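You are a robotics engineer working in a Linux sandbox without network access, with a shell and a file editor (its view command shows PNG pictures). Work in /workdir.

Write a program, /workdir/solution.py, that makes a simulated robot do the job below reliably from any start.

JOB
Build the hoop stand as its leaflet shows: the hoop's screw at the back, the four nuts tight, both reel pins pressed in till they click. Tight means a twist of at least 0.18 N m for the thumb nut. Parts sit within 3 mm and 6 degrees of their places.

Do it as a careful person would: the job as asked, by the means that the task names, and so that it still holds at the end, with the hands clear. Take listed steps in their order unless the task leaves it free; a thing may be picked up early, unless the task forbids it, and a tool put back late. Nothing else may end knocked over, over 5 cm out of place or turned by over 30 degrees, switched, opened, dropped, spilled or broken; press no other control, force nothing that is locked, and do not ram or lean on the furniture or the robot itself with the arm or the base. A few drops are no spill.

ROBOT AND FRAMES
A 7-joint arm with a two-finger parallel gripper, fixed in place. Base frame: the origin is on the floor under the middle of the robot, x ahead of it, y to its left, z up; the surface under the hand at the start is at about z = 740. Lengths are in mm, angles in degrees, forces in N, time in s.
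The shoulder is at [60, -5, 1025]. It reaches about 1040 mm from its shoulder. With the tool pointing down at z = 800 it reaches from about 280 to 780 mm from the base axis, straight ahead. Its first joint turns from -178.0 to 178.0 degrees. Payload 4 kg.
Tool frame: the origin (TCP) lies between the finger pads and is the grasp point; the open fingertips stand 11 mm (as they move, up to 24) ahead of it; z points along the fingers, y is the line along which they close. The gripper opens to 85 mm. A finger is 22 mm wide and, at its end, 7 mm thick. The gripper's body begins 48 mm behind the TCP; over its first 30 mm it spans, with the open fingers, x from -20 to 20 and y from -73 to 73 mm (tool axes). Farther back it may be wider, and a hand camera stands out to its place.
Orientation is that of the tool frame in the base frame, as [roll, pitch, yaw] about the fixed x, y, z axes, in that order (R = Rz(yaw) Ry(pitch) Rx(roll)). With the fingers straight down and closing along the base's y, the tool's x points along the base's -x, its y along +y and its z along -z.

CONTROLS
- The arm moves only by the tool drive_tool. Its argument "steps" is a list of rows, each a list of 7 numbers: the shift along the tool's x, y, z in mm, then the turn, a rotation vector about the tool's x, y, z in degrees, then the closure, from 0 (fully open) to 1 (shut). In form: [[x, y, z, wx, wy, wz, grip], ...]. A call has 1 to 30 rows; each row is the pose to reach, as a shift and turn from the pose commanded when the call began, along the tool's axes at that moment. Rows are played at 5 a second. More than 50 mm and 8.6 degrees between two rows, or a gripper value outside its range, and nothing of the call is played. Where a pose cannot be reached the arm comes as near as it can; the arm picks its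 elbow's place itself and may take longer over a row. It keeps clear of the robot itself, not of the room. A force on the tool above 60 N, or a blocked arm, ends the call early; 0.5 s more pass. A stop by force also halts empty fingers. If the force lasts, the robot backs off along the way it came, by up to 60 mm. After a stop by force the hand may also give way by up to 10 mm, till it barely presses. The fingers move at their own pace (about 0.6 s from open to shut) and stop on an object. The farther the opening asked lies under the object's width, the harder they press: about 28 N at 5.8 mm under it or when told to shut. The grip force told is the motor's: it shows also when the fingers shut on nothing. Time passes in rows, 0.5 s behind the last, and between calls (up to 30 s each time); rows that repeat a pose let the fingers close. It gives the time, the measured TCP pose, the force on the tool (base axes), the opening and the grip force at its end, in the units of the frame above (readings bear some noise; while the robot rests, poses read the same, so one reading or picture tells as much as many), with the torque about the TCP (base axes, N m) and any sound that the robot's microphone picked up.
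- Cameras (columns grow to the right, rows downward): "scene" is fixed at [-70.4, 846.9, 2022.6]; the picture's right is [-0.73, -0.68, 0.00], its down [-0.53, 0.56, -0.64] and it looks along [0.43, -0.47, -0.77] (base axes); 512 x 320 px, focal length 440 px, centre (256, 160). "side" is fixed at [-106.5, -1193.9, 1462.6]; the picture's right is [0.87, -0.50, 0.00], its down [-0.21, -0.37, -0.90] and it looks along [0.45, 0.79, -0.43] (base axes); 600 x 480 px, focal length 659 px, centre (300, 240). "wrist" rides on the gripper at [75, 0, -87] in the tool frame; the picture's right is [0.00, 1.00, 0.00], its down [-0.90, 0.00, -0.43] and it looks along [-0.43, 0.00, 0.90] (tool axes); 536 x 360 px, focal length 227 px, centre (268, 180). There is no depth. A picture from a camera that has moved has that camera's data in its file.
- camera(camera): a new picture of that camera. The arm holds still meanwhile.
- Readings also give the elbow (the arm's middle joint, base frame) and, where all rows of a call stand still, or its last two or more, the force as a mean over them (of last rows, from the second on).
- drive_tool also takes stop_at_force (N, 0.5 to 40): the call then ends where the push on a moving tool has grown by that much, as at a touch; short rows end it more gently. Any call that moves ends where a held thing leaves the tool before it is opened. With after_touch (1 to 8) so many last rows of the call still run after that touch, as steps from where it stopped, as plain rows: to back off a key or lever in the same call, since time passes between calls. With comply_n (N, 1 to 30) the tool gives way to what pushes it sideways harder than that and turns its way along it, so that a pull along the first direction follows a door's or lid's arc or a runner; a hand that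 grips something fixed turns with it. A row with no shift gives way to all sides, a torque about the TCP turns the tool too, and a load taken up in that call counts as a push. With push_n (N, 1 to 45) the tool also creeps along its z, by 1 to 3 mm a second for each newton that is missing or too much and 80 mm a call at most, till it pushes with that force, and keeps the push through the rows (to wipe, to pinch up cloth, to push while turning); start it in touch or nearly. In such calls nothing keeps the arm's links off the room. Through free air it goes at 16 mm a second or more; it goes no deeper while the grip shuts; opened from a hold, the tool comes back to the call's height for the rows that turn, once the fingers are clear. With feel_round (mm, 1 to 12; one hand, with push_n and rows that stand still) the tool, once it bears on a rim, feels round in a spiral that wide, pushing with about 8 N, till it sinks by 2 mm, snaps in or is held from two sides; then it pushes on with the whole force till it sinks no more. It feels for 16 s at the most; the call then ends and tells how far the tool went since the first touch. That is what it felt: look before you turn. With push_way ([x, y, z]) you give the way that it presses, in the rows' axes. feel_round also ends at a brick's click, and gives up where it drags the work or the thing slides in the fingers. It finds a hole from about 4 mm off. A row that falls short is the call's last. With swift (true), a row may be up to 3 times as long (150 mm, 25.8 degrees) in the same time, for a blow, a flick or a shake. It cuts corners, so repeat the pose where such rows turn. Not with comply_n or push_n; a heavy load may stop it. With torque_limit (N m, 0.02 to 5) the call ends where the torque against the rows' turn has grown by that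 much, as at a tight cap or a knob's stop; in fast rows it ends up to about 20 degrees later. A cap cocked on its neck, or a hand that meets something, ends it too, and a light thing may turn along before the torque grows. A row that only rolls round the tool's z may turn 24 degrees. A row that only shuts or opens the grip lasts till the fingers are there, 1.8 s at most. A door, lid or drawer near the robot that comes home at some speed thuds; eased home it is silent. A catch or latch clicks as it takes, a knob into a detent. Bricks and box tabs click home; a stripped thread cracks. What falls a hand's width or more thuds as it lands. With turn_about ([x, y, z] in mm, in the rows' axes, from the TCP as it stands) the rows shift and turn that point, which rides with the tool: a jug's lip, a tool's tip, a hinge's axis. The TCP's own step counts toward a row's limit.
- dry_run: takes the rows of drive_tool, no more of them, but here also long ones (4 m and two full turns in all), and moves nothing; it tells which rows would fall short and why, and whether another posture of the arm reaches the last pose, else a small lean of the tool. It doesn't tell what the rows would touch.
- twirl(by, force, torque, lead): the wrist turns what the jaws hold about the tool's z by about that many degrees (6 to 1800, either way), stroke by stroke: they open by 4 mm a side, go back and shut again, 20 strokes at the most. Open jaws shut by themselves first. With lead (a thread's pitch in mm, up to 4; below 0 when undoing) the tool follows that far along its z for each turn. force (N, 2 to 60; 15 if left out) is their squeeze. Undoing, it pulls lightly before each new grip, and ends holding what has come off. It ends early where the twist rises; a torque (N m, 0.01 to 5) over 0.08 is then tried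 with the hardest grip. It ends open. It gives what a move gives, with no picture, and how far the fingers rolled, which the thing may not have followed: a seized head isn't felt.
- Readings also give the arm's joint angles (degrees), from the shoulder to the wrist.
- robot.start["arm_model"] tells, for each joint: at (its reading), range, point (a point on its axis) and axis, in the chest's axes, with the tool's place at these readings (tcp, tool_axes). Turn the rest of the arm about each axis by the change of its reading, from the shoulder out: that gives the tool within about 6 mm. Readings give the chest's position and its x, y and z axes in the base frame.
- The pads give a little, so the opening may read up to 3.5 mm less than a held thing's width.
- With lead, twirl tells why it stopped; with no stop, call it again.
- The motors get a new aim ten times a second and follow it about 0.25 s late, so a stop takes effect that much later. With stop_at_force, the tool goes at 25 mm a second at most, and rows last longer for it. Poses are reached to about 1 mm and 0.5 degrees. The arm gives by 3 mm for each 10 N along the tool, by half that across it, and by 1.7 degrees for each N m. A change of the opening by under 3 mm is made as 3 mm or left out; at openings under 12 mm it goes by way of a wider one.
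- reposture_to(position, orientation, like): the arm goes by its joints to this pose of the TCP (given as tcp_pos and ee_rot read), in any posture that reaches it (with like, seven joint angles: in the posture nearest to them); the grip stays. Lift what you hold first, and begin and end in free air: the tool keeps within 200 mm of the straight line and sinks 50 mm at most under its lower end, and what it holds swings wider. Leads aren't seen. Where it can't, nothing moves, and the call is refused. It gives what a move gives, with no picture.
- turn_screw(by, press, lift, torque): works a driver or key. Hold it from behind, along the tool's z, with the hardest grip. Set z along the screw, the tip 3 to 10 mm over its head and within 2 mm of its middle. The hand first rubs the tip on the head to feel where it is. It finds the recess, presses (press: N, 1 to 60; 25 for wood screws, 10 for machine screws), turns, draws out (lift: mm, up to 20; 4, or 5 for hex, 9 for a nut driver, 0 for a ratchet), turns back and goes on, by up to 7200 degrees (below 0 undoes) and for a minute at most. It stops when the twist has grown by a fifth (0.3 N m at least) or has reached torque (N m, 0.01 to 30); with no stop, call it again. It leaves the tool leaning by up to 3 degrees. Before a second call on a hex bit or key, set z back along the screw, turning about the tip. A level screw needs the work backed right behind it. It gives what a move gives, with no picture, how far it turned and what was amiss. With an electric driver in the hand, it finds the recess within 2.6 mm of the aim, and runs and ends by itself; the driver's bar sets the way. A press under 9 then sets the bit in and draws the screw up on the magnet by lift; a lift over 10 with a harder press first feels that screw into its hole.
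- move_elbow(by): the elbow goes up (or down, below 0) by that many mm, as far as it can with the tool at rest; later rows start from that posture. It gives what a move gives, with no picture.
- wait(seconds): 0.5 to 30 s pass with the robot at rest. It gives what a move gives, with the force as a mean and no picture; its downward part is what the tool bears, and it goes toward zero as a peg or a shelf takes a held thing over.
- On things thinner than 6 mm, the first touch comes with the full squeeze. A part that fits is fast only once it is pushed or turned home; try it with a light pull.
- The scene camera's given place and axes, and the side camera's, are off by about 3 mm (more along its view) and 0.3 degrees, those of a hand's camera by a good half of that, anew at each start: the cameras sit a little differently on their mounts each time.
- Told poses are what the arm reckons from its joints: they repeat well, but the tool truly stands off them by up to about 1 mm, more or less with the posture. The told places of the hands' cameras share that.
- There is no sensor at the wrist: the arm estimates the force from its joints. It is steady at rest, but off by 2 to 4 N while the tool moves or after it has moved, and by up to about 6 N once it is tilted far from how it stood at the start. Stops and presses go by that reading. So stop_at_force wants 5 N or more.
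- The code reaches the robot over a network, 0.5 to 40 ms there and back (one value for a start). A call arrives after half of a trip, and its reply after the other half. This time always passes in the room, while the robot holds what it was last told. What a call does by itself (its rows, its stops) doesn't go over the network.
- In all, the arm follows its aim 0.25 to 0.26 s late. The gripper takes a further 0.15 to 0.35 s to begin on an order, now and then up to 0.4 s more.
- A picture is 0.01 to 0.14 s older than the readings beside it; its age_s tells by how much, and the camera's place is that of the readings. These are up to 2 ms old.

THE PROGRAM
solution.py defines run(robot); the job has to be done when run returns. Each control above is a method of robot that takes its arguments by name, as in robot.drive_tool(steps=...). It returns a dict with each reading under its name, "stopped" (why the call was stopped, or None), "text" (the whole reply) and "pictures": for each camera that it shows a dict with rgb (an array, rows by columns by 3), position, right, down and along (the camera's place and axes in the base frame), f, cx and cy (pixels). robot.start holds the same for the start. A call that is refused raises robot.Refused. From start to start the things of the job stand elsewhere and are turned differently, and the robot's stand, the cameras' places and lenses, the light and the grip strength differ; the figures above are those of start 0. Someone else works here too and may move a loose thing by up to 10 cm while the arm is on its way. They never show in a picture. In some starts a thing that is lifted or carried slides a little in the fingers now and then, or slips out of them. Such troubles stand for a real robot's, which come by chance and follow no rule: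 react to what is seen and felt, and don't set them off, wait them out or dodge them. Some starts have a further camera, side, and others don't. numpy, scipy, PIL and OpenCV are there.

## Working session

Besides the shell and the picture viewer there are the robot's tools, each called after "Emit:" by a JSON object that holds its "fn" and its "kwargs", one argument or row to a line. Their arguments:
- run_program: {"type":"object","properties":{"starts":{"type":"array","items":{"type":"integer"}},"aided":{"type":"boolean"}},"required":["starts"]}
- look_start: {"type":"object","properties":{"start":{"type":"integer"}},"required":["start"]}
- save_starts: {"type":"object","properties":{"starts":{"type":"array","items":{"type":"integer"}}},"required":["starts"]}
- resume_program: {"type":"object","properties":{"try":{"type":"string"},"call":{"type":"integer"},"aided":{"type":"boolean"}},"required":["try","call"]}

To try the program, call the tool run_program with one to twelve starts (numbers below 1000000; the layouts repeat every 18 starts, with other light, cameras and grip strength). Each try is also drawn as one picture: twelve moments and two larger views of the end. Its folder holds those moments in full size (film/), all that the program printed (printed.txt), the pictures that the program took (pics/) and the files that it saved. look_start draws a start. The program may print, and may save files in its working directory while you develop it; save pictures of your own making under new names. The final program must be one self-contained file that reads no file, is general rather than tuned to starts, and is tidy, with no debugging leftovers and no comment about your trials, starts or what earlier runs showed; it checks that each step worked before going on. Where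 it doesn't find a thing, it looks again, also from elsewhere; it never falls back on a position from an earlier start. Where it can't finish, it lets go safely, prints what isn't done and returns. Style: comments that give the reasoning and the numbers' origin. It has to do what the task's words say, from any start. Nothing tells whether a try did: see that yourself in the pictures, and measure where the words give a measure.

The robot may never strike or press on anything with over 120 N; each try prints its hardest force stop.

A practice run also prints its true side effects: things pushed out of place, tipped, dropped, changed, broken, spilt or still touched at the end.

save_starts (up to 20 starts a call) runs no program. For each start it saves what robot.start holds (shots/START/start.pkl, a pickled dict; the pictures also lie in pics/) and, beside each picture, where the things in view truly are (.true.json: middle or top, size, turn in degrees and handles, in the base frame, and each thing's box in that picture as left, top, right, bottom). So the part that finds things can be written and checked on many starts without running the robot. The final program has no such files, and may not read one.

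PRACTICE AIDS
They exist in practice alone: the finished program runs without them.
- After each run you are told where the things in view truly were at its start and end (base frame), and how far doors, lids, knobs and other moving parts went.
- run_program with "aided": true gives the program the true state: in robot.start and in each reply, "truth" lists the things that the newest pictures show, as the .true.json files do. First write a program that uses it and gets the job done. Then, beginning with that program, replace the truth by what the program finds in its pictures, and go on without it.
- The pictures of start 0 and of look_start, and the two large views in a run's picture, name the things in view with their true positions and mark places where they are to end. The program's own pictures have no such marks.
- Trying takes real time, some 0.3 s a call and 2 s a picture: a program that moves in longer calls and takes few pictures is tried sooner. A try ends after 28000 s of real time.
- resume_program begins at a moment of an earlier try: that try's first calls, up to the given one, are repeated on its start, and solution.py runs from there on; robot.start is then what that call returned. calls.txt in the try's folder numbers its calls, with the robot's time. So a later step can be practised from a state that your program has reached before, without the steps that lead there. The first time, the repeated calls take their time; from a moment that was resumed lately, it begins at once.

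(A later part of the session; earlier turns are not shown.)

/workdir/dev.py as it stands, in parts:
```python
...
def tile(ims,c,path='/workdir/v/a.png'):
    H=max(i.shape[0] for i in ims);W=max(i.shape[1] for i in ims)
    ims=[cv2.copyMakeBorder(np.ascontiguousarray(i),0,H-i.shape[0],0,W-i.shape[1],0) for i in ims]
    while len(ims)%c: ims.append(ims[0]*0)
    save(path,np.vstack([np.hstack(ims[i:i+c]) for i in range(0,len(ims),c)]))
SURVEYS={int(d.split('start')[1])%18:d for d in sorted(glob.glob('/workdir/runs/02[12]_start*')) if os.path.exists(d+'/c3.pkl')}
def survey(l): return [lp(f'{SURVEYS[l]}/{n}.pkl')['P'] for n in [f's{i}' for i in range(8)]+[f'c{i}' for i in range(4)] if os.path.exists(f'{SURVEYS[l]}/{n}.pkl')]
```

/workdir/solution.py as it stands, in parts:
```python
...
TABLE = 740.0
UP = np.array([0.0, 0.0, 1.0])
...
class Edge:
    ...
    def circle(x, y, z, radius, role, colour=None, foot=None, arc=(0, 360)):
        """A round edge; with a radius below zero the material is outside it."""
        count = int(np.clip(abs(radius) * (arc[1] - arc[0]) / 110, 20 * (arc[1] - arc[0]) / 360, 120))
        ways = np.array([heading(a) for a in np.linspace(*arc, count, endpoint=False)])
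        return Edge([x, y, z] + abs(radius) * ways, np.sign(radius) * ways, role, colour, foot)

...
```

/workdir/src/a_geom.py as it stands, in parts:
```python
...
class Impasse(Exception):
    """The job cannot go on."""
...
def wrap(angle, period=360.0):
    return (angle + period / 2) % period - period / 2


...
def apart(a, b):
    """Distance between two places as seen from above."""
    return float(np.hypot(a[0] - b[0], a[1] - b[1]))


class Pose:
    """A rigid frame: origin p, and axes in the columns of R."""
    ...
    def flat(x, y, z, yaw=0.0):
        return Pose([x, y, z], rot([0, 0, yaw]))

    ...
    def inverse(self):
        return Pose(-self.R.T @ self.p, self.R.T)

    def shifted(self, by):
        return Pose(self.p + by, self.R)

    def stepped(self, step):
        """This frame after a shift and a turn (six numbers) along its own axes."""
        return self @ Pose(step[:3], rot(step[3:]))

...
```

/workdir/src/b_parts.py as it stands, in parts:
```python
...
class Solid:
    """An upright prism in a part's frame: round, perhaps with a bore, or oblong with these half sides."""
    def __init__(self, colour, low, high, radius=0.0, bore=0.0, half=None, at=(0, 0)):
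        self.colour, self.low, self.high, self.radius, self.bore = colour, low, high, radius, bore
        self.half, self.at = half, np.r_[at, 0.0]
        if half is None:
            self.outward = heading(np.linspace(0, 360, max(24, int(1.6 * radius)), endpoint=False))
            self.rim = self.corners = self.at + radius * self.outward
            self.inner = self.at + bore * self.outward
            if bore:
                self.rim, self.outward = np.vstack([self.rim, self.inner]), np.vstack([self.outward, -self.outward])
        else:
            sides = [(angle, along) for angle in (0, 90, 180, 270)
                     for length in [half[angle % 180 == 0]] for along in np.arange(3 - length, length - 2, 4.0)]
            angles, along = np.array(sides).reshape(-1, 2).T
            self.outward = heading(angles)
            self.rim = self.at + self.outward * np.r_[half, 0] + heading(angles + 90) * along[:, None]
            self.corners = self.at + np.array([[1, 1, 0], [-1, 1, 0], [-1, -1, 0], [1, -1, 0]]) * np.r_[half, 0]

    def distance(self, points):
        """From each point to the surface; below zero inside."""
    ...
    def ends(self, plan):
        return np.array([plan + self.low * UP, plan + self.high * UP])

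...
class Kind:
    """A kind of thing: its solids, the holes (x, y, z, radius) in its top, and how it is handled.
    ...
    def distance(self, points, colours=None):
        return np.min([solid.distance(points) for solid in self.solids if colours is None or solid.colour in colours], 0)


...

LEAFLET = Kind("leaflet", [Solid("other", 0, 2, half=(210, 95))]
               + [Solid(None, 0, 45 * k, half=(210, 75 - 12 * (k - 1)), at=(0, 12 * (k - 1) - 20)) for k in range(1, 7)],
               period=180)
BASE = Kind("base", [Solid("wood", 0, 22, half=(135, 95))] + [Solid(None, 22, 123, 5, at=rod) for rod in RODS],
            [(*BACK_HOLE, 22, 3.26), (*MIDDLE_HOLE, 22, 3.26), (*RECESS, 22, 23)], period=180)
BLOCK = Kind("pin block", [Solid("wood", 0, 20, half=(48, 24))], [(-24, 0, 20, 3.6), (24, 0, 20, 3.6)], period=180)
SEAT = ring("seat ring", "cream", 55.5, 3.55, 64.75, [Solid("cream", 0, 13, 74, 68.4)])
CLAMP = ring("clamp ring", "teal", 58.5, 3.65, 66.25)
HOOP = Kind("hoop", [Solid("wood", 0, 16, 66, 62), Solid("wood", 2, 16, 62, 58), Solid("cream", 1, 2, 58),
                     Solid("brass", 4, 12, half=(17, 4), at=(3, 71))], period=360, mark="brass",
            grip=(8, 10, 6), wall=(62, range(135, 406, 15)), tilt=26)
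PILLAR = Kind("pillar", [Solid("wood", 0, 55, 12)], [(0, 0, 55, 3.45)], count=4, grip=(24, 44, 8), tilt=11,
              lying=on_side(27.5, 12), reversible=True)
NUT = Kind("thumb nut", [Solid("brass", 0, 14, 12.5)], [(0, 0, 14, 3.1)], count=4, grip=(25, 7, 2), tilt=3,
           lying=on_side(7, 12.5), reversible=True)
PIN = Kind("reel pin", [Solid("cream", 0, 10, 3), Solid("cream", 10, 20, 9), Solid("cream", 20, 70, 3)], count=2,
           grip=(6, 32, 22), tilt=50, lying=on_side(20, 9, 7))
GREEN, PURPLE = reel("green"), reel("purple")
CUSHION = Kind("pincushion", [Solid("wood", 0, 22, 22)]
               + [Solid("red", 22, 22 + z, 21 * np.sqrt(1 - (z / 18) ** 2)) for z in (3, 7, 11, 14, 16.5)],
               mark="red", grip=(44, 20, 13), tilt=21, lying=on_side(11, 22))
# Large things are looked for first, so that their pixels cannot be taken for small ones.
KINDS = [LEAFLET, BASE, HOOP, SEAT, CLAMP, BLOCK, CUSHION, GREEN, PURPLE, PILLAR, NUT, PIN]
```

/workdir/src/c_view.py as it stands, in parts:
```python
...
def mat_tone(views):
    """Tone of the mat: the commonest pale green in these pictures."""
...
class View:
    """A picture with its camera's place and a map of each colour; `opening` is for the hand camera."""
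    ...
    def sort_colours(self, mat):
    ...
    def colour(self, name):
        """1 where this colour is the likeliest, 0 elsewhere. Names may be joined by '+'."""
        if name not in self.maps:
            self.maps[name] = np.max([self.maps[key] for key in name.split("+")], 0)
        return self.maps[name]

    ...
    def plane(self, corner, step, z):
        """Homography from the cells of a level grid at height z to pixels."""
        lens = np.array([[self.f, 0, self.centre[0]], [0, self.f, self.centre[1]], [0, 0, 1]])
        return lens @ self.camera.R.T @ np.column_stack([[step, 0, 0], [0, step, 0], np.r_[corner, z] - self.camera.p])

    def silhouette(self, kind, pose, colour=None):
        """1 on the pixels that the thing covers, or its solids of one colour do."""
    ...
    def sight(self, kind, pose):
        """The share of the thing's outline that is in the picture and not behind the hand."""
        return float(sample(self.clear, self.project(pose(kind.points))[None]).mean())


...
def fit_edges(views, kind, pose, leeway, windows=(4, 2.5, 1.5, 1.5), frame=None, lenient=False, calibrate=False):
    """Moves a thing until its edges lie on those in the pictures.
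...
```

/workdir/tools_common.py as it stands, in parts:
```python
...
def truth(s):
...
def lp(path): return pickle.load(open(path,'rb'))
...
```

View /workdir/v/a.png

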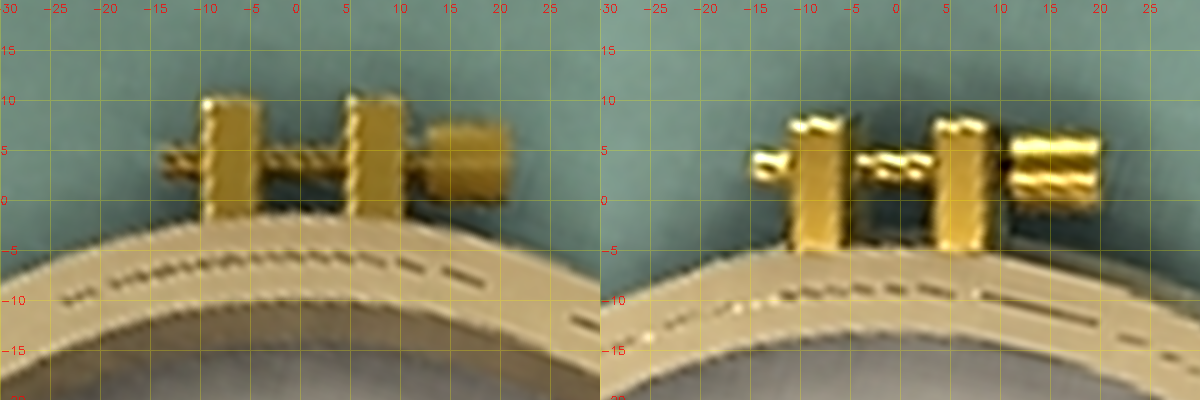

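```bash
cd /workdir; python - <<'EOF'
s=open('src/b_parts.py').read()
s=s.replace('''half=(48, 24))], [(-24, 0, 20, 3.6), (24, 0, 20, 3.6)]''','''half=(50, 25))], [(-25, 0, 20, 3.6), (25, 0, 20, 3.6)]''')
s=s.replace('''                     Solid("brass", 4, 12, half=(17, 4), at=(3, 71))], period=360, mark="brass",
            grip=(8, 10, 6),''','''                     Solid("brass", 4, 12, half=(3, 6), at=(-7, 72)), Solid("brass", 4, 12, half=(3, 6), at=(7, 72)),
                     Solid("brass", 6, 10, half=(4.2, 3.4), at=(16, 73))], period=360, mark="brass",
            grip=(8, 10, 6),''')
s=s.replace("np.arange(3 - length, length - 2, 4.0)]","np.linspace(-length, length, int(length / 2) + 4)[1:-1]]")
s=s.replace("angles, along = np.array(sides).reshape(-1, 2).T","angles, along = np.array(sides).T")
open('src/b_parts.py','w').write(s)
EOF
cat > src/d_world.py <<'EOF'


# ---------------------------------------------------------------- the things on the table

STEP = 2.5  # cell of the plans of the table; about a pixel of a survey picture


class Thing:
    """One thing on the table. A lost one keeps its last pose, so that the hand still avoids it."""

    def __init__(self, kind, pose):
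        self.kind, self.pose, self.lost, self.place = kind, pose, False, None

    @property
    def middle(self):
        return self.pose(self.kind.middle)


class Chart:
    """Pictures laid over each other on level planes: they agree only where a surface really is."""

    def __init__(self, views, corner, size):
        self.views, self.corner, self.size = views, np.array(corner, float), size
        x, y = np.meshgrid(corner[0] + STEP * np.arange(size[0]), corner[1] + STEP * np.arange(size[1]))
        self.weights = [np.float32(300 ** 2 / ((x - eye[0]) ** 2 + (y - eye[1]) ** 2 + (TABLE - eye[2]) ** 2))
                        for eye in (view.camera.p for view in views)]
        self.unexplained = [view.clear.copy() for view in views]

    def explain(self, thing):
        """Sets aside the pixels that a known thing accounts for."""
        for view, unexplained in zip(self.views, self.unexplained):
            if thing.kind is LEAFLET:
                covered = view.silhouette(LEAFLET, thing.pose)
            else:
                covered = view.silhouette(thing.kind, thing.pose) * view.colour(thing.kind.colour)
            unexplained *= 1 - cv2.dilate(covered, np.ones((5, 5), np.uint8))

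    def layer(self, colour, z):
        """For each cell at height z, the share of the pictures that show this colour there.

        A picture in which a known thing is in the way counts a quarter.
        """
        total = 0
        for view, weight, unexplained in zip(self.views, self.weights, self.unexplained):
            votes = np.dstack([view.colour(colour) * unexplained, 0.75 * unexplained + 0.25 * view.clear])
            total = total + weight[..., None] * cv2.warpPerspective(
                votes, view.plane(self.corner, STEP, z), self.size, flags=cv2.INTER_LINEAR | cv2.WARP_INVERSE_MAP)
        return total[..., 0] / (total[..., 1] + 0.01)

    def candidates(self, kind, rest, allowed):
        """The best few poses like `rest`, shifted and turned on the table, with their scores.

        A pose scores by the thing's colour within its cross-sections and by the lack of it round them.
        """
        lying = rest.lean > 45
        levels = [rest(kind.middle)[2]] if lying or kind.height < 30 else [rest.p[2] + 4, rest.p[2] + kind.height - 4]
        if kind is PIN and not lying:
            levels = [rest.p[2] + 17]
        layers = [self.layer(kind.colour, z) for z in levels]
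        marks = self.layer(kind.mark, rest(kind.middle)[2]) if kind.mark else None
        reach = int((kind.size + 12) / STEP)
        cells = np.stack(np.meshgrid(*[STEP * np.arange(-reach, reach + 1)] * 2, [0.0]), -1)[:, :, 0]
        period = (180 if kind.reversible else 360) if lying else kind.period
        best, turns = np.zeros(allowed.shape, np.float32), np.zeros(allowed.shape)
        for yaw in np.arange(0, max(period, 1), 5 if kind.size > 60 else 10):
            into = (Pose.flat(0, 0, 0, yaw) @ rest).inverse()
            score = 0
            for z, layer in zip(levels, layers):
                depth = kind.distance(into(cells + z * UP), kind.colours)
                inside, outside = depth < 0.5, (depth > 2.5) & (depth < 10)
                kernel = inside / inside.sum() - outside / outside.sum()
                score = score + cv2.filter2D(layer, -1, kernel, borderType=cv2.BORDER_CONSTANT) / len(levels)
            if kind.mark:
                inside = np.min([kind.distance(into(cells + z * UP), [kind.mark])
                                 for z in rest(kind.middle)[2] + np.array([0, 5])], 0) < 1
                marked = cv2.filter2D(marks, -1, inside / inside.sum(), borderType=cv2.BORDER_CONSTANT)
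                score = score * np.minimum(marked / 0.1, 1) + 0.1 * marked
            turns[score > best] = yaw
            best = np.maximum(best, score)
        best *= allowed
        for _ in range(3):
            row, column = np.unravel_index(best.argmax(), best.shape)
            if best[row, column] > 0.2:
                yield best[row, column], Pose.flat(*(self.corner + STEP * np.array([column, row])), 0, turns[row, column]) @ rest
            cv2.circle(best, (int(column), int(row)), int(0.6 * kind.size / STEP), 0, -1)


class World:
    """The table and what stands on it, kept up to date from the hand camera's pictures."""

    def __init__(self, views):
        self.things, self.mount, self.mat = [], np.zeros(6), mat_tone(views)
        for view in views:
            self.adopt(view)
        # The table is the hull of the largest patch of mat within the arm's reach.
        chart = Chart(views, (-700, -1200), (800, 960))
        mat = cv2.morphologyEx(np.uint8(chart.layer("mat", TABLE) > 0.4), cv2.MORPH_OPEN, np.ones((5, 5), np.uint8))
        patches = cv2.findContours(mat, cv2.RETR_EXTERNAL, cv2.CHAIN_APPROX_SIMPLE)[0]
        if not patches:
            raise Impasse("the table is not in sight")
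        hull = cv2.convexHull(max(patches, key=cv2.contourArea))
        left, top, *size = cv2.boundingRect(hull)
        self.corner, self.size = chart.corner + STEP * np.array([left - 2, top - 2]), (size[0] + 4, size[1] + 4)
        self.table = cv2.fillPoly(np.zeros(self.size[::-1], np.uint8), [hull - [left - 2, top - 2]], 1)

    def adopt(self, view):
        view.camera = view.told.stepped(self.mount)
        view.sort_colours(self.mat)
        return view

    def all(self, kind):
        return [thing for thing in self.things if thing.kind is kind]

    @property
    def base(self):
        return self.all(BASE)[0]

    def missing(self):
        return [kind for kind in KINDS if sum(not thing.lost for thing in self.all(kind)) < kind.count]

    def move(self, thing, pose):
        """Gives a thing its new pose; the parts that are built in go along with the base."""
        thing.pose, thing.lost = pose, False
        for part in self.things:
            if thing.kind is BASE and part.place is not None:
                part.pose = pose @ part.place

    def distances(self, points, skip=None):
        """For each solid that comes near, its distance from each of the points."""
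        low, high = points.min(0) - 30, points.max(0) + 30
        for thing in self.things:
            if thing is not skip and np.linalg.norm(np.clip(thing.middle, low, high) - thing.middle) < thing.kind.size:
                local = thing.pose.inverse()(points)
                yield from (solid.distance(local) for solid in thing.kind.solids)

    def rests(self, kind):
        """The ways in which a loose thing may rest, each with the cells in which it may."""
        def top_of(thing):
            plan = (thing.pose(thing.kind.solids[0].corners)[:, :2] - self.corner) / STEP
            return cv2.fillPoly(np.zeros_like(self.table), [np.int32(plan)], 1)

        grounds = [(TABLE, self.table)]
        if kind.grip and kind is not PILLAR:
            grounds += [(TABLE + BASE.height, top_of(base)) for base in self.all(BASE)]
        if kind is PIN:
            yield from ((Pose((TABLE + 10) * UP), top_of(block)) for block in self.all(BLOCK))
        for z, cells in grounds:
            if kind is not PIN:
                yield Pose(z * UP), cells
            if kind.lying:
                yield kind.lying.shifted(z * UP), cells

    @staticmethod
    def measure(views, kind, pose, leeway=5.0):
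        """Fits a resting thing in the four pictures that show it best."""
        views = sorted((view for view in views if view.sight(kind, pose) > 0.3),
                       key=lambda view: np.linalg.norm(view.camera.p - pose.p) / view.sight(kind, pose))[:4]
        turn = 6.0 if kind.period or pose.lean > 45 else 0.0
        return fit_edges(views, kind, pose, [leeway, leeway, 0, 0, 0, turn], (8, 4, 2, 1.5) if leeway > 2 else (3, 1.5))

    def search(self, views):
        """Looks in these pictures for every thing that is missing."""
        chart = Chart(views, self.corner, self.size)
        for view, unexplained in zip(views, chart.unexplained):
            unexplained *= cv2.warpPerspective(self.table, view.plane(self.corner, STEP, TABLE), view.shape[::-1])
        for thing in self.things:
            if not thing.lost:
                chart.explain(thing)
        for kind in KINDS:
            while kind in self.missing():
                found = [self.judge(views, kind, score, pose) for rest, cells in self.rests(kind)
                         for score, pose in chart.candidates(kind, rest, cells)]
                merit, pose = max(found, key=lambda pair: pair[0], default=(0, None))
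                note('found', kind.name, [round(float(m), 2) for m, _ in found], pose)  #DEV
                if merit < 0.3:
                    break
                if len(self.all(kind)) < kind.count:
                    self.things.append(Thing(kind, pose))
                    thing = self.things[-1]
                else:
                    thing = min((old for old in self.all(kind) if old.lost), key=lambda old: apart(old.pose.p, pose.p))
                self.move(thing, pose)
                chart.explain(thing)

    def judge(self, views, kind, score, pose):
        """Merit and exact pose of a candidate."""
        turned = pose @ Pose.flat(0, 0, 0, 180)
        if kind is LEAFLET:
            # Its front, at -y, is the side toward the robot.
            return score, min(pose, turned, key=lambda way: np.linalg.norm(way([0, -95, 0])))
        fit = self.measure(views, kind, pose)
        if kind is BASE:
            other = self.measure(views, kind, turned)
            for old in self.all(BASE):
                other = fit = min(fit, other, key=lambda way: old.pose.gap(way.pose)[1])
            fit = max(fit, other, key=lambda way: way.count)
        middle = fit.pose(kind.middle)
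        if any(other.kind.distance(other.pose.inverse()(middle)) < 0 for other in self.things if not other.lost):
            return 0.0, pose
        return np.sqrt(score * fit.share), fit.pose

    def review(self, view, held=None):
        """Marks as lost whatever has left bare mat behind, and looks for it in the same picture."""
        for thing in self.things:
            if thing is not held and thing.place is None and thing.kind is not LEAFLET:
                covered = np.max([view.silhouette(thing.kind, thing.pose, colour) for colour in thing.kind.colours], 0)
                covered = cv2.erode(covered, np.ones((3, 3), np.uint8)) * view.clear
                bare = (covered * view.colour("mat")).sum() / max(covered.sum(), 1)
                if covered.sum() > 100 and bare > (0.05 if thing.kind is BASE else 0.45):
                    note('lost', thing.kind.name, thing.pose, bare)  #DEV
                    thing.lost = True
        if self.missing():
            self.search([view])

    def calibrate(self, views):
        """Finds the camera's seat on the hand from pictures of the base with the hand turned several ways."""
        fit = fit_edges(views, BASE, self.base.pose, [3, 3, 0.5, 0, 0, 1], (6, 3, 2, 1.5), calibrate=True)
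        note('calibrate', fit.pose, fit.share, fit.mount)  #DEV
        if fit.share > 0.4:
            self.mount = fit.mount
            self.move(self.base, Pose([*fit.pose.p[:2], TABLE], fit.pose.R))
        return fit.share > 0.4
EOF
cat > src/a_zdev.py <<'EOF'
import sys, pickle, time  #DEV
LOG = [sys.stdout]  #DEV
CLOCK = [0.0]  #DEV
def fmt(x):  #DEV
    if isinstance(x, Pose): return '<%.1f %.1f %.1f y%.1f l%.1f>' % (*x.p, x.yaw, x.lean)  #DEV
    if isinstance(x, np.ndarray): return '[' + ' '.join('%.2f' % v for v in x.ravel()) + ']'  #DEV
    if isinstance(x, (float, np.floating)): return '%.2f' % x  #DEV
    return str(x)  #DEV
def note(*x):  #DEV
    if LOG[0]: print('%.0f' % CLOCK[0], *map(fmt, x), file=LOG[0], flush=True)  #DEV
EOF
cat > t3.py <<'EOF'
from dev import *
import sys
NAMES={'hoop stand base':BASE,'seat ring':SEAT,'embroidery hoop':HOOP,'clamp ring':CLAMP,'stand pillar':PILLAR,'purple floss reel':PURPLE,'green floss reel':GREEN,'pincushion':CUSHION,'thumb nut':NUT,'reel pin':PIN}
def build(l):
    V=[View(P,85) for P in survey(l)]; W=World(V[:8]); W.search(V[:8]); 
    for v in V[8:]: W.adopt(v)
    W.calibrate(V[8:]); return W,V
if __name__=='__main__':
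  L=[int(a) for a in sys.argv[1:]] or sorted(SURVEYS)
  if len(L)>1: LOG[0]=None
  ims=[]
  for l in L:
    t0=time.time(); W,V=build(l); out=[]
    for t in lp(SURVEYS[l]+'/truth.pkl'):
        k=NAMES[t['name']]; c=[(apart(x.pose(k.middle+[0,6*(k is HOOP),0]),t['centre']),wrap(x.pose.yaw-t['yaw'],360 if k is BASE else k.period or 1e-9),x.pose.lean) for x in W.all(k)]
        e=min(c) if c else (99,0,0)
        if e[0]>2.5 or abs(e[1])>2.5 or abs(e[2]-t['tilt'])>3: out.append((k.name,np.round(e,1).tolist()))
    print(l,'%.0fs'%(time.time()-t0),[k.name for k in W.missing()],out,W.mount,flush=True)
    ch=Chart(V[:8],W.corner,W.size); im=np.dstack([ch.layer(c,745) for c in('other','mat','cream')]); im=np.uint8(im*[120,90,255])
    for x in W.things:
        for s in x.kind.solids[:3]:
            cv2.polylines(im,[cv2.convexHull(np.int32((x.pose(s.ends(s.corners)).reshape(-1,3)[:,:2]-W.corner)/STEP))],True,(255,255,0),1)
    ims.append(cv2.resize(im,None,fx=.75,fy=.75,interpolation=cv2.INTER_AREA) if len(L)>1 else im)
    pickle.dump([(x.kind.name,x.pose.p,x.pose.R) for x in W.things]+[(W.corner,W.size,W.table)],open(f'v/world{l}.pkl','wb'))
  tile(ims,min(len(L),6))
EOF
python t3.py 0
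```

```text
0 found leaflet [0.51, 0.5, 0.34] <495.0 55.0 740.0 y-90.0 l0.0>
0 found base [0.18] <485.9 -245.9 740.0 y146.8 l0.0>
0 found hoop [0.13, 0.44, 0.11] <560.2 -258.8 740.0 y97.9 l0.0>
0 found seat ring [0.0, 0.2, 0.16] <806.4 124.1 740.0 y4.4 l0.0>
0 found clamp ring [0.9] <710.3 471.5 740.0 y31.4 l0.0>
0 found pin block [0.88, 0.42, 0.41] <383.0 -221.0 740.0 y58.6 l0.0>
0 found pincushion [0.69, 0.49, 0.2, 0.59, 0.48, 0.52] <356.7 -49.8 740.0 y0.0 l0.0>
0 found green reel [0.64, 0.47, 0.16, 0.39, 0.24, 0.24] <677.5 -391.9 740.0 y0.0 l0.0>
0 found purple reel [0.59, 0.22, 0.32, 0.23, 0.15] <476.3 -470.3 740.0 y0.0 l0.0>
0 found pillar [0.8, 0.82, 0.76, 0.4, 0.33, 0.37] <450.1 389.9 740.0 y0.0 l0.0>
0 found pillar [0.8, 0.76, 0.64, 0.4, 0.33, 0.37] <402.3 459.1 740.0 y0.0 l0.0>
0 found pillar [0.76, 0.64, 0.42, 0.4, 0.33, 0.37] <348.3 462.4 740.0 y0.0 l0.0>
0 found pillar [0.64, 0.42, 0.37, 0.4, 0.33, 0.37] <639.4 38.4 740.0 y0.0 l0.0>
0 found thumb nut [0.85, 0.86, 0.85, 0.67, 0.7, 0.67] <326.9 116.5 740.0 y0.0 l0.0>
0 found thumb nut [0.85, 0.85, 0.75, 0.67, 0.67, 0.53] <298.8 -4.2 740.0 y0.0 l0.0>
0 found thumb nut [0.85, 0.75, 0.65, 0.67, 0.53, 0.64] <354.8 -112.9 740.0 y0.0 l0.0>
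0 found thumb nut [0.75, 0.57, 0.56, 0.53, 0.45, 0.51] <352.6 28.7 740.0 y0.0 l0.0>
0 found reel pin [0.83, 0.76, 0.47] <422.0 -353.5 751.4 y-165.8 l97.0>
0 found reel pin [0.76, 0.47, 0.5] <412.6 -239.8 751.4 y-124.3 l97.0>Traceback (most recent call last):
  File "/workdir/t3.py", line 13, in <module>
    t0=time.time(); W,V=build(l); out=[]
                        ~~~~~^^^
  File "/workdir/t3.py", line 7, in build
    W.calibrate(V[8:]); return W,V
    ~~~~~~~~~~~^^^^^^^
  File "/workdir/src/d_world.py", line 217, in calibrate
    fit = fit_edges(views, BASE, self.base.pose, [3, 3, 0.5, 0, 0, 1], (6, 3, 2, 1.5), calibrate=True)
                                 ^^^^^^^^^
  File "/workdir/src/d_world.py", line 116, in base
    return self.all(BASE)[0]
           ~~~~~~~~~~~~~~^^^
IndexError: list index out of range
```

```bash
cd /workdir; sed -i 's/KINDS = \[LEAFLET, BASE, HOOP/KINDS = [BASE, LEAFLET, HOOP/' src/b_parts.py; python t3.py 0 | head -5; python t3.py
```

```text
0 found base [0.84, 0.38, 0.33] <497.0 4.0 740.0 y-91.3 l0.0>
0 found leaflet [0.5, 0.31, 0.26] <840.0 -15.0 740.0 y-85.0 l0.0>
0 found hoop [0.13, 0.44, 0.11, 0.09] <560.2 -258.8 740.0 y97.9 l0.0>
0 found seat ring [0.8] <505.3 243.0 740.0 y8.1 l0.0>
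0 found clamp ring [0.9] <710.3 471.5 740.0 y31.4 l0.0>
0 13s [] [('seat ring', [3.0, 0.1, 0.0]), ('clamp ring', [2.6, 0.4, 0.0]), ('pillar', [2.7, -0.0, 0.0])] [0.7  1.2  0.73 0.12 0.02 0.07]
1 14s [] [] [ 0.69 -1.03 -1.61 -0.03 -0.09 -0.14]
2 20s [] [] [ 1.48 -0.15 -1.22 -0.03 -0.1  -0.04]
3 13s [] [('thumb nut', [2.5, -0.0, 0.0]), ('thumb nut', [2.6, -0.0, 0.0]), ('reel pin', [3.1, -0.0, 97.0])] [-0.32 -0.03  1.18  0.07 -0.06 -0.03]
4 14s [] [] [-0.62  0.09 -2.74  0.04  0.08 -0.22]
5 14s ['hoop'] [('seat ring', [3.1, -0.1, 0.0]), ('hoop', [99, 0, 0]), ('clamp ring', [2.5, -0.2, 0.0]), ('pillar', [3.0, -0.0, 0.0]), ('pillar', [3.3, 0.0, 0.0]), ('thumb nut', [2.6, 0.0, 0.0]), ('thumb nut', [2.7, -0.0, 0.0])] [-0.4   0.43 -0.03 -0.08  0.01 -0.14]
6 14s [] [] [-0.32  1.33 -0.09  0.1  -0.07 -0.01]
7 13s [] [] [ 0.61  0.14 -3.17 -0.05  0.01 -0.02]
8 13s [] [('base', [0.9, 179.5, 0.0]), ('seat ring', [3.0, -0.5, 0.0]), ('hoop', [2.8, 0.0, 0.0]), ('clamp ring', [3.4, -0.3, 0.0]), ('pillar', [4.2, -0.0, 0.0]), ('pillar', [3.7, 0.0, 0.0]), ('pillar', [3.9, 0.0, 0.0]), ('pillar', [3.7, -0.0, 0.0]), ('purple reel', [3.2, -0.0, 0.0]), ('green reel', [4.4, -0.0, 0.0]), ('pincushion', [3.4, -0.0, 0.0]), ('thumb nut', [3.6, -0.0, 90.0]), ('thumb nut', [3.1, 0.0, 90.0]), ('thumb nut', [3.6, -0.0, 0.0]), ('thumb nut', [3.3, -0.0, 0.0]), ('reel pin', [3.9, 0.0, 97.0])] [ 1.07 -1.65  0.9   0.12 -0.11 -0.04]
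9 13s [] [] [ 1.26 -1.23 -3.91 -0.1  -0.04 -0.16]
10 13s [] [('purple reel', [2.5, -0.0, 0.0]), ('thumb nut', [2.8, -0.0, 0.0]), ('reel pin', [4.0, 0.0, 97.0])] [ 1.12 -1.34 -0.23 -0.01  0.06 -0.22]
11 19s [] [('seat ring', [2.9, 0.1, 0.0]), ('hoop', [3.0, 0.3, 0.0]), ('pillar', [2.6, -0.0, 0.0]), ('green reel', [2.7, 0.0, 0.0]), ('thumb nut', [3.0, 0.0, 90.0]), ('thumb nut', [3.0, 0.0, 90.0]), ('thumb nut', [1.9, 0.0, 90.0]), ('thumb nut', [2.3, 0.0, 90.0]), ('reel pin', [4.2, -0.0, 97.0])] [ 0.77 -1.8   2.21  0.12 -0.05 -0.05]
12 13s [] [('seat ring', [2.6, 0.1, 0.0]), ('clamp ring', [2.6, -0.2, 0.0]), ('pillar', [2.8, -0.0, 0.0]), ('thumb nut', [2.5, -0.0, 0.0])] [-0.55  0.12 -2.02 -0.02 -0.09 -0.01]
13 13s [] [] [-0.44 -0.52  0.18  0.15 -0.07 -0.06]
14 18s [] [] [ 0.57 -0.1   0.54 -0.08 -0.13 -0.11]
17 18s [] [] [ 0.08  1.09 -0.81  0.05  0.04 -0.05]Traceback (most recent call last):
  File "/workdir/t3.py", line 13, in <module>
    t0=time.time(); W,V=build(l); out=[]
                        ~~~~~^^^
  File "/workdir/t3.py", line 5, in build
    V=[View(P,85) for P in survey(l)]; W=World(V[:8]); W.search(V[:8]);
                                                       ~~~~~~~~^^^^^^^
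  File "/workdir/src/d_world.py", line 174, in search
    note('found', kind.name, [round(float(m), 2) for m, _ in found], pose)  #DEV
    ~~~~^^^^^^^^^^^^^^^^^^^^^^^^^^^^^^^^^^^^^^^^^^^^^^^^^^^^^^^^^^^^^^^^^^
  File "/workdir/src/a_zdev.py", line 10, in note
    if LOG[0]: print('%.0f' % CLOCK[0], *map(fmt, x), file=LOG[0], flush=True)  #DEV
               ~~~~~^^^^^^^^^^^^^^^^^^^^^^^^^^^^^^^^^^^^^^^^^^^^^^^^^^^^^^^^^^
BrokenPipeError: [Errno 32] Broken pipe
Exception ignored on flushing sys.stdout:
BrokenPipeError: [Errno 32] Broken pipe
```

View /workdir/v/a.png

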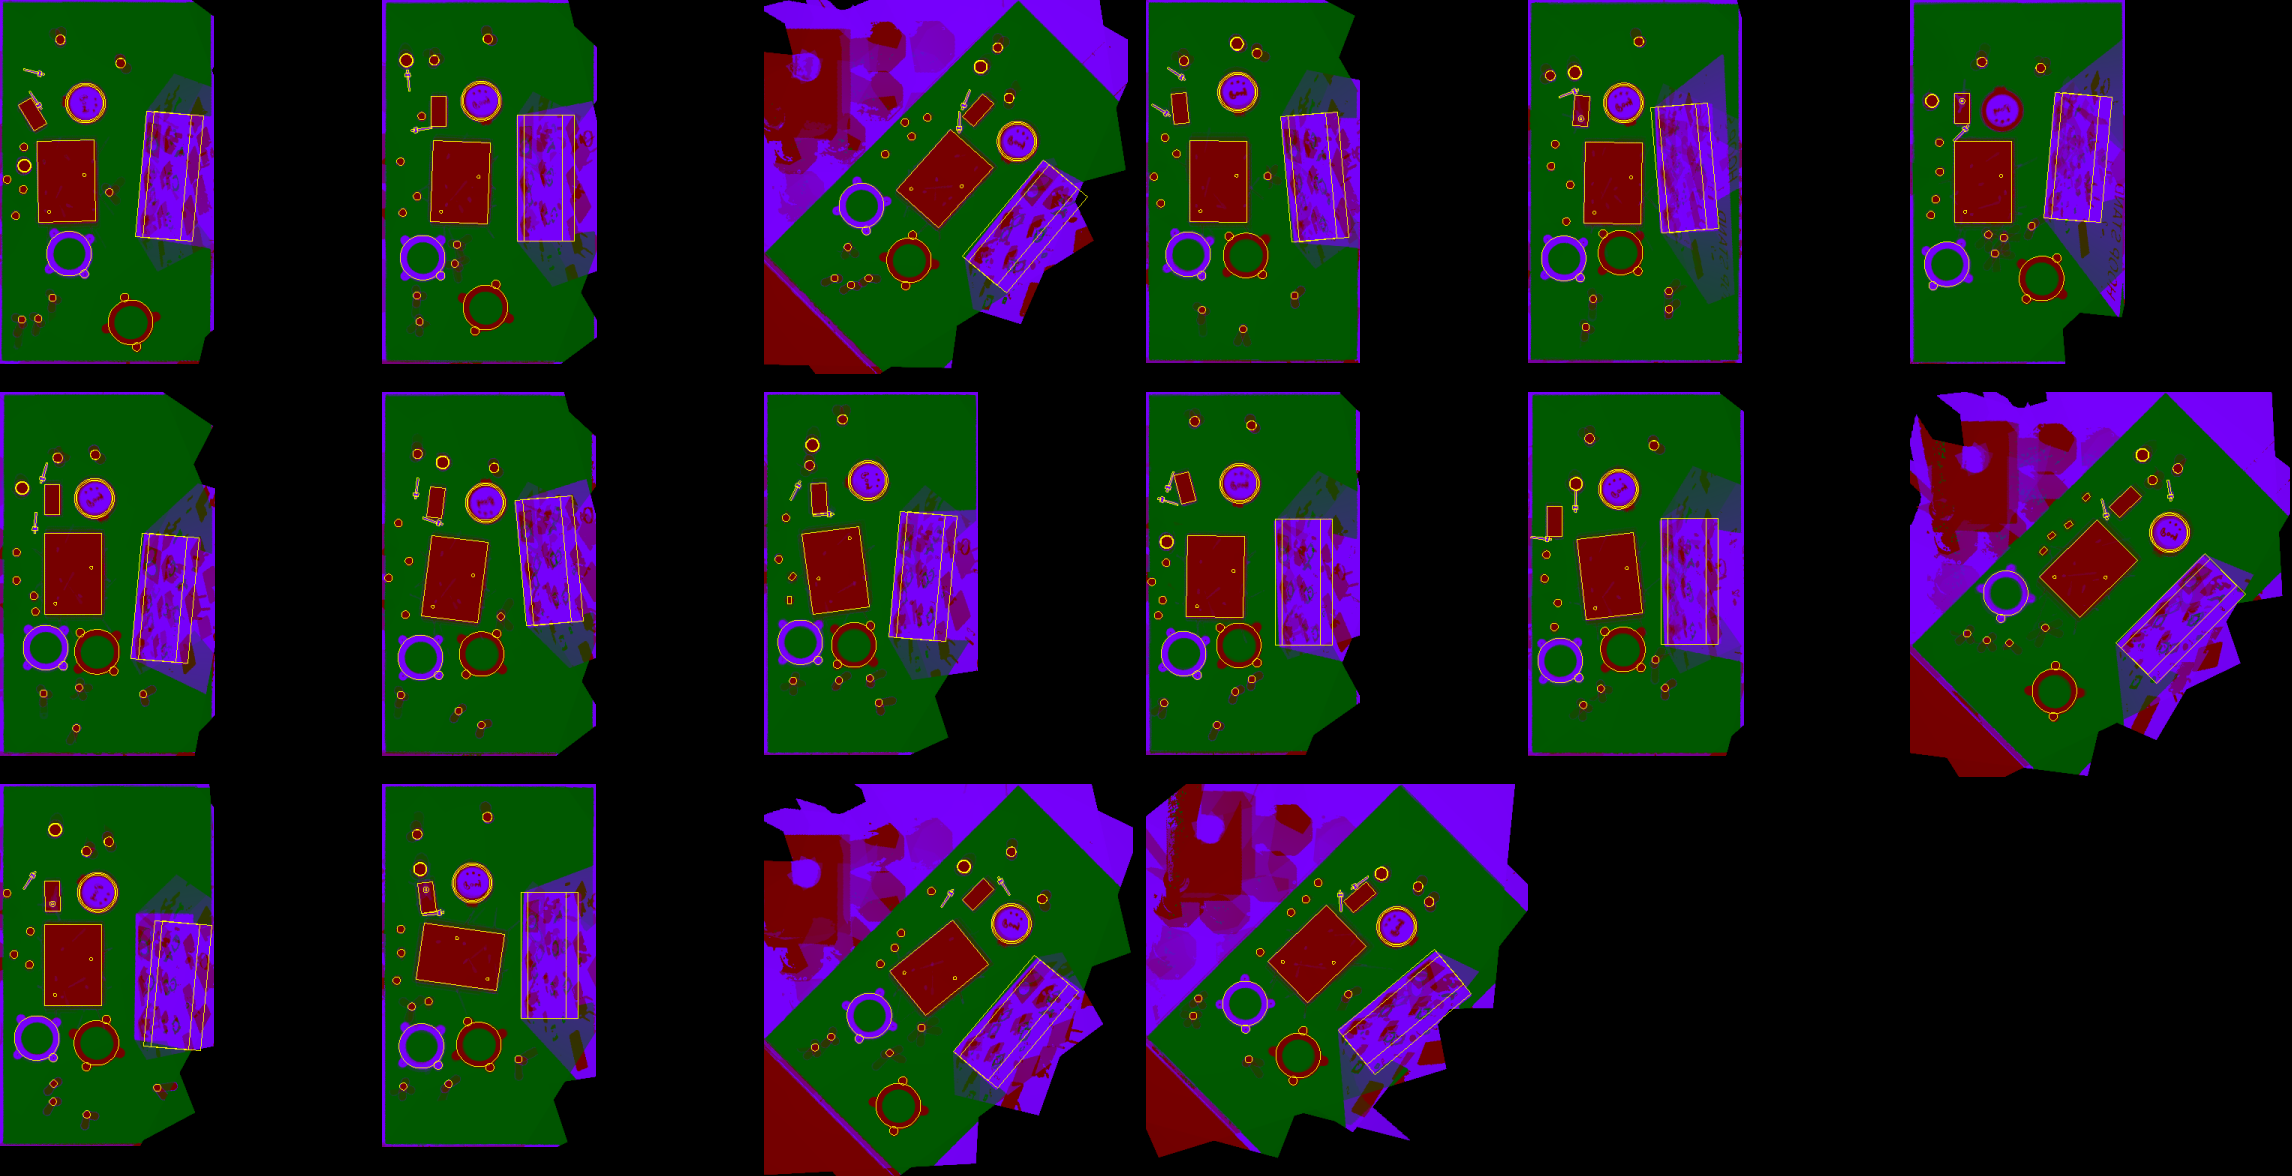

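```bash
cd /workdir; python - <<'EOF'
s=open('src/b_parts.py').read()
a=s.index('LEAFLET = Kind'); b=s.index('BASE = Kind')
s=s[:a]+'''# The leaflet is known by its foot, at y = 0; it leans back by 29 degrees, here as six steps.
LEAFLET = Kind("leaflet", [Solid("other", 0, 2, half=(210, 30), at=(0, 30))]
               + [Solid(None, 0, 45 * k + 45, half=(210, 120 - 12.5 * k), at=(0, 120 + 12.5 * k)) for k in range(6)],
               period=360)
'''+s[b:]
open('src/b_parts.py','w').write(s)
s=open('src/d_world.py').read()
s=s.replace('''                depth = kind.distance(into(cells + z * UP), kind.colours)
                inside, outside = depth < 0.5, (depth > 2.5) & (depth < 10)
''','''                inside, depth = kind.distance(into(cells + z * UP), kind.colours) < 0.5, kind.distance(into(cells + z * UP))
                outside = (depth > 2.5) & (depth < 10)
''')
s=s.replace('''    def search(self, views):
        """Looks in these pictures for every thing that is missing."""
''','''    def search(self, views, kinds=KINDS):
        """Looks in these pictures for every thing of these kinds that is missing."""
''').replace("        for kind in KINDS:\n            while","        for kind in kinds:\n            while")
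a=s.index('        turned = pose @ Pose.flat(0, 0, 0, 180)'); b=s.index('        middle = fit.pose(kind.middle)')
s=s[:a]+'''        if kind is LEAFLET:
            return score, pose
        if kind is BASE and self.all(BASE) and self.base.pose.gap(pose)[1] > 90:
            pose = pose @ HALF_TURN
        fit = self.measure(views, kind, pose)
'''+s[b:]
s=s.replace('''        return np.sqrt(score * fit.share), fit.pose
''','''        # Only pins are laid out on their sides; anything else is taken as fallen on clear evidence alone.
        return np.sqrt(score * fit.share) * (0.9 if pose.lean > 45 and kind is not PIN else 1.0), fit.pose
''')
s=s.replace('''        fit = fit_edges(views, BASE, self.base.pose, [3, 3, 0.5, 0, 0, 1], (6, 3, 2, 1.5), calibrate=True)
''','''        fit = max((fit_edges(views, BASE, pose, [3, 3, 0.5, 0, 0, 1], (6, 3, 2, 1.5), calibrate=True)
                   for pose in (self.base.pose, self.base.pose @ HALF_TURN)), key=lambda way: way.count)
''').replace('''with the hand turned several ways."""''','''with the hand turned several ways.

        These close pictures also tell, by the holes, which way round the base stands.
        """''')
s=s.replace('''of a survey picture
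''','''of a survey picture
HALF_TURN = Pose.flat(0, 0, 0, 180)
''')
s=s.replace("note('found', kind.name, [round(float(m), 2) for m, _ in found], pose)","note('found', kind.name, [round(float(m), 2) for m, _ in found], pose); MERITS.append((kind.name, [round(float(m), 2) for m, p in found if p is pose or apart(p.p, pose.p) < 15]))")
open('src/d_world.py','w').write(s)
open('src/a_zdev.py','a').write("MERITS = []  #DEV\n")
s=open('t3.py').read()
s=s.replace('''W.search(V[:8]); 
    for v in V[8:]: W.adopt(v)
    W.calibrate(V[8:]); return W,V''','''W.search(V[:8],[BASE]); 
    W.calibrate([W.adopt(v) for v in V[8:]]); W.search([W.adopt(v) for v in V]); return W,V''')
s=s.replace("  tile(ims,min(len(L),6))","""  tile(ims,min(len(L),6))
  for k in KINDS: print(k.name,np.sort([max(m) for n,m in MERITS if n==k.name and m])[[0,1,2,-1] if len(L)>2 else 0])""")
open('t3.py','w').write(s)
EOF
python t3.py
```

```text
0 16s [] [] [0.7  1.2  0.73 0.12 0.02 0.07]
1 17s [] [('hoop', [2.7, -1.2, 0.0]), ('pincushion', [3.0, -0.0, 0.0])] [ 0.69 -1.03 -1.61 -0.03 -0.09 -0.14]
2 21s [] [] [ 1.48 -0.15 -1.23 -0.03 -0.1  -0.04]
3 16s [] [] [-0.32 -0.04  1.18  0.07 -0.06 -0.03]
4 16s ['hoop', 'green reel'] [('hoop', [99, 0, 0]), ('green reel', [99, 0, 0])] [-0.62  0.09 -2.75  0.04  0.08 -0.22]
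5 16s ['hoop'] [('seat ring', [2.6, 0.1, 0.0]), ('hoop', [99, 0, 0]), ('pillar', [2.5, 0.0, 0.0])] [-0.41  0.42 -0.03 -0.08  0.01 -0.13]
6 18s [] [] [-0.33  1.33 -0.09  0.1  -0.06 -0.01]
7 17s ['hoop'] [('hoop', [99, 0, 0])] [ 0.61  0.13 -3.17 -0.05  0.01 -0.02]
8 18s ['hoop'] [('hoop', [99, 0, 0])] [ 1.06 -1.76  0.93  0.11 -0.12 -0.03]
9 19s [] [('green reel', [2.8, 0.0, 0.0])] [ 1.25 -1.22 -3.91 -0.1  -0.04 -0.16]
10 18s [] [] [ 1.12 -1.33 -0.23 -0.01  0.06 -0.22]
11 25s [] [] [ 0.76 -1.8   2.21  0.12 -0.05 -0.05]
12 17s [] [('seat ring', [3.0, -0.0, 0.0]), ('pillar', [2.7, 0.0, 0.0]), ('pillar', [3.0, 0.0, 0.0]), ('pillar', [3.4, -0.0, 0.0])] [-0.55  0.12 -2.02 -0.02 -0.09 -0.01]
13 18s [] [] [-0.44 -0.51  0.18  0.15 -0.07 -0.06]
14 25s [] [] [ 0.57 -0.1   0.54 -0.08 -0.13 -0.11]
17 24s [] [] [ 0.08  1.09 -0.81  0.05  0.04 -0.05]
base [0.58 0.59 0.61 0.79]
leaflet [0.59 0.59 0.6  0.77]
hoop [0.13 0.13 0.13 0.48]
seat ring [0.76 0.76 0.77 0.85]
clamp ring [0.79 0.83 0.83 0.91]
pin block [0.74 0.74 0.75 0.91]
pincushion [0.59 0.6  0.62 0.7 ]
green reel [0.59 0.61 0.64 0.7 ]
purple reel [0.55 0.57 0.58 0.67]
pillar [0.69 0.7  0.75 0.88]
thumb nut [0.72 0.74 0.75 0.87]
reel pin [0.65 0.71 0.71 0.87]
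```

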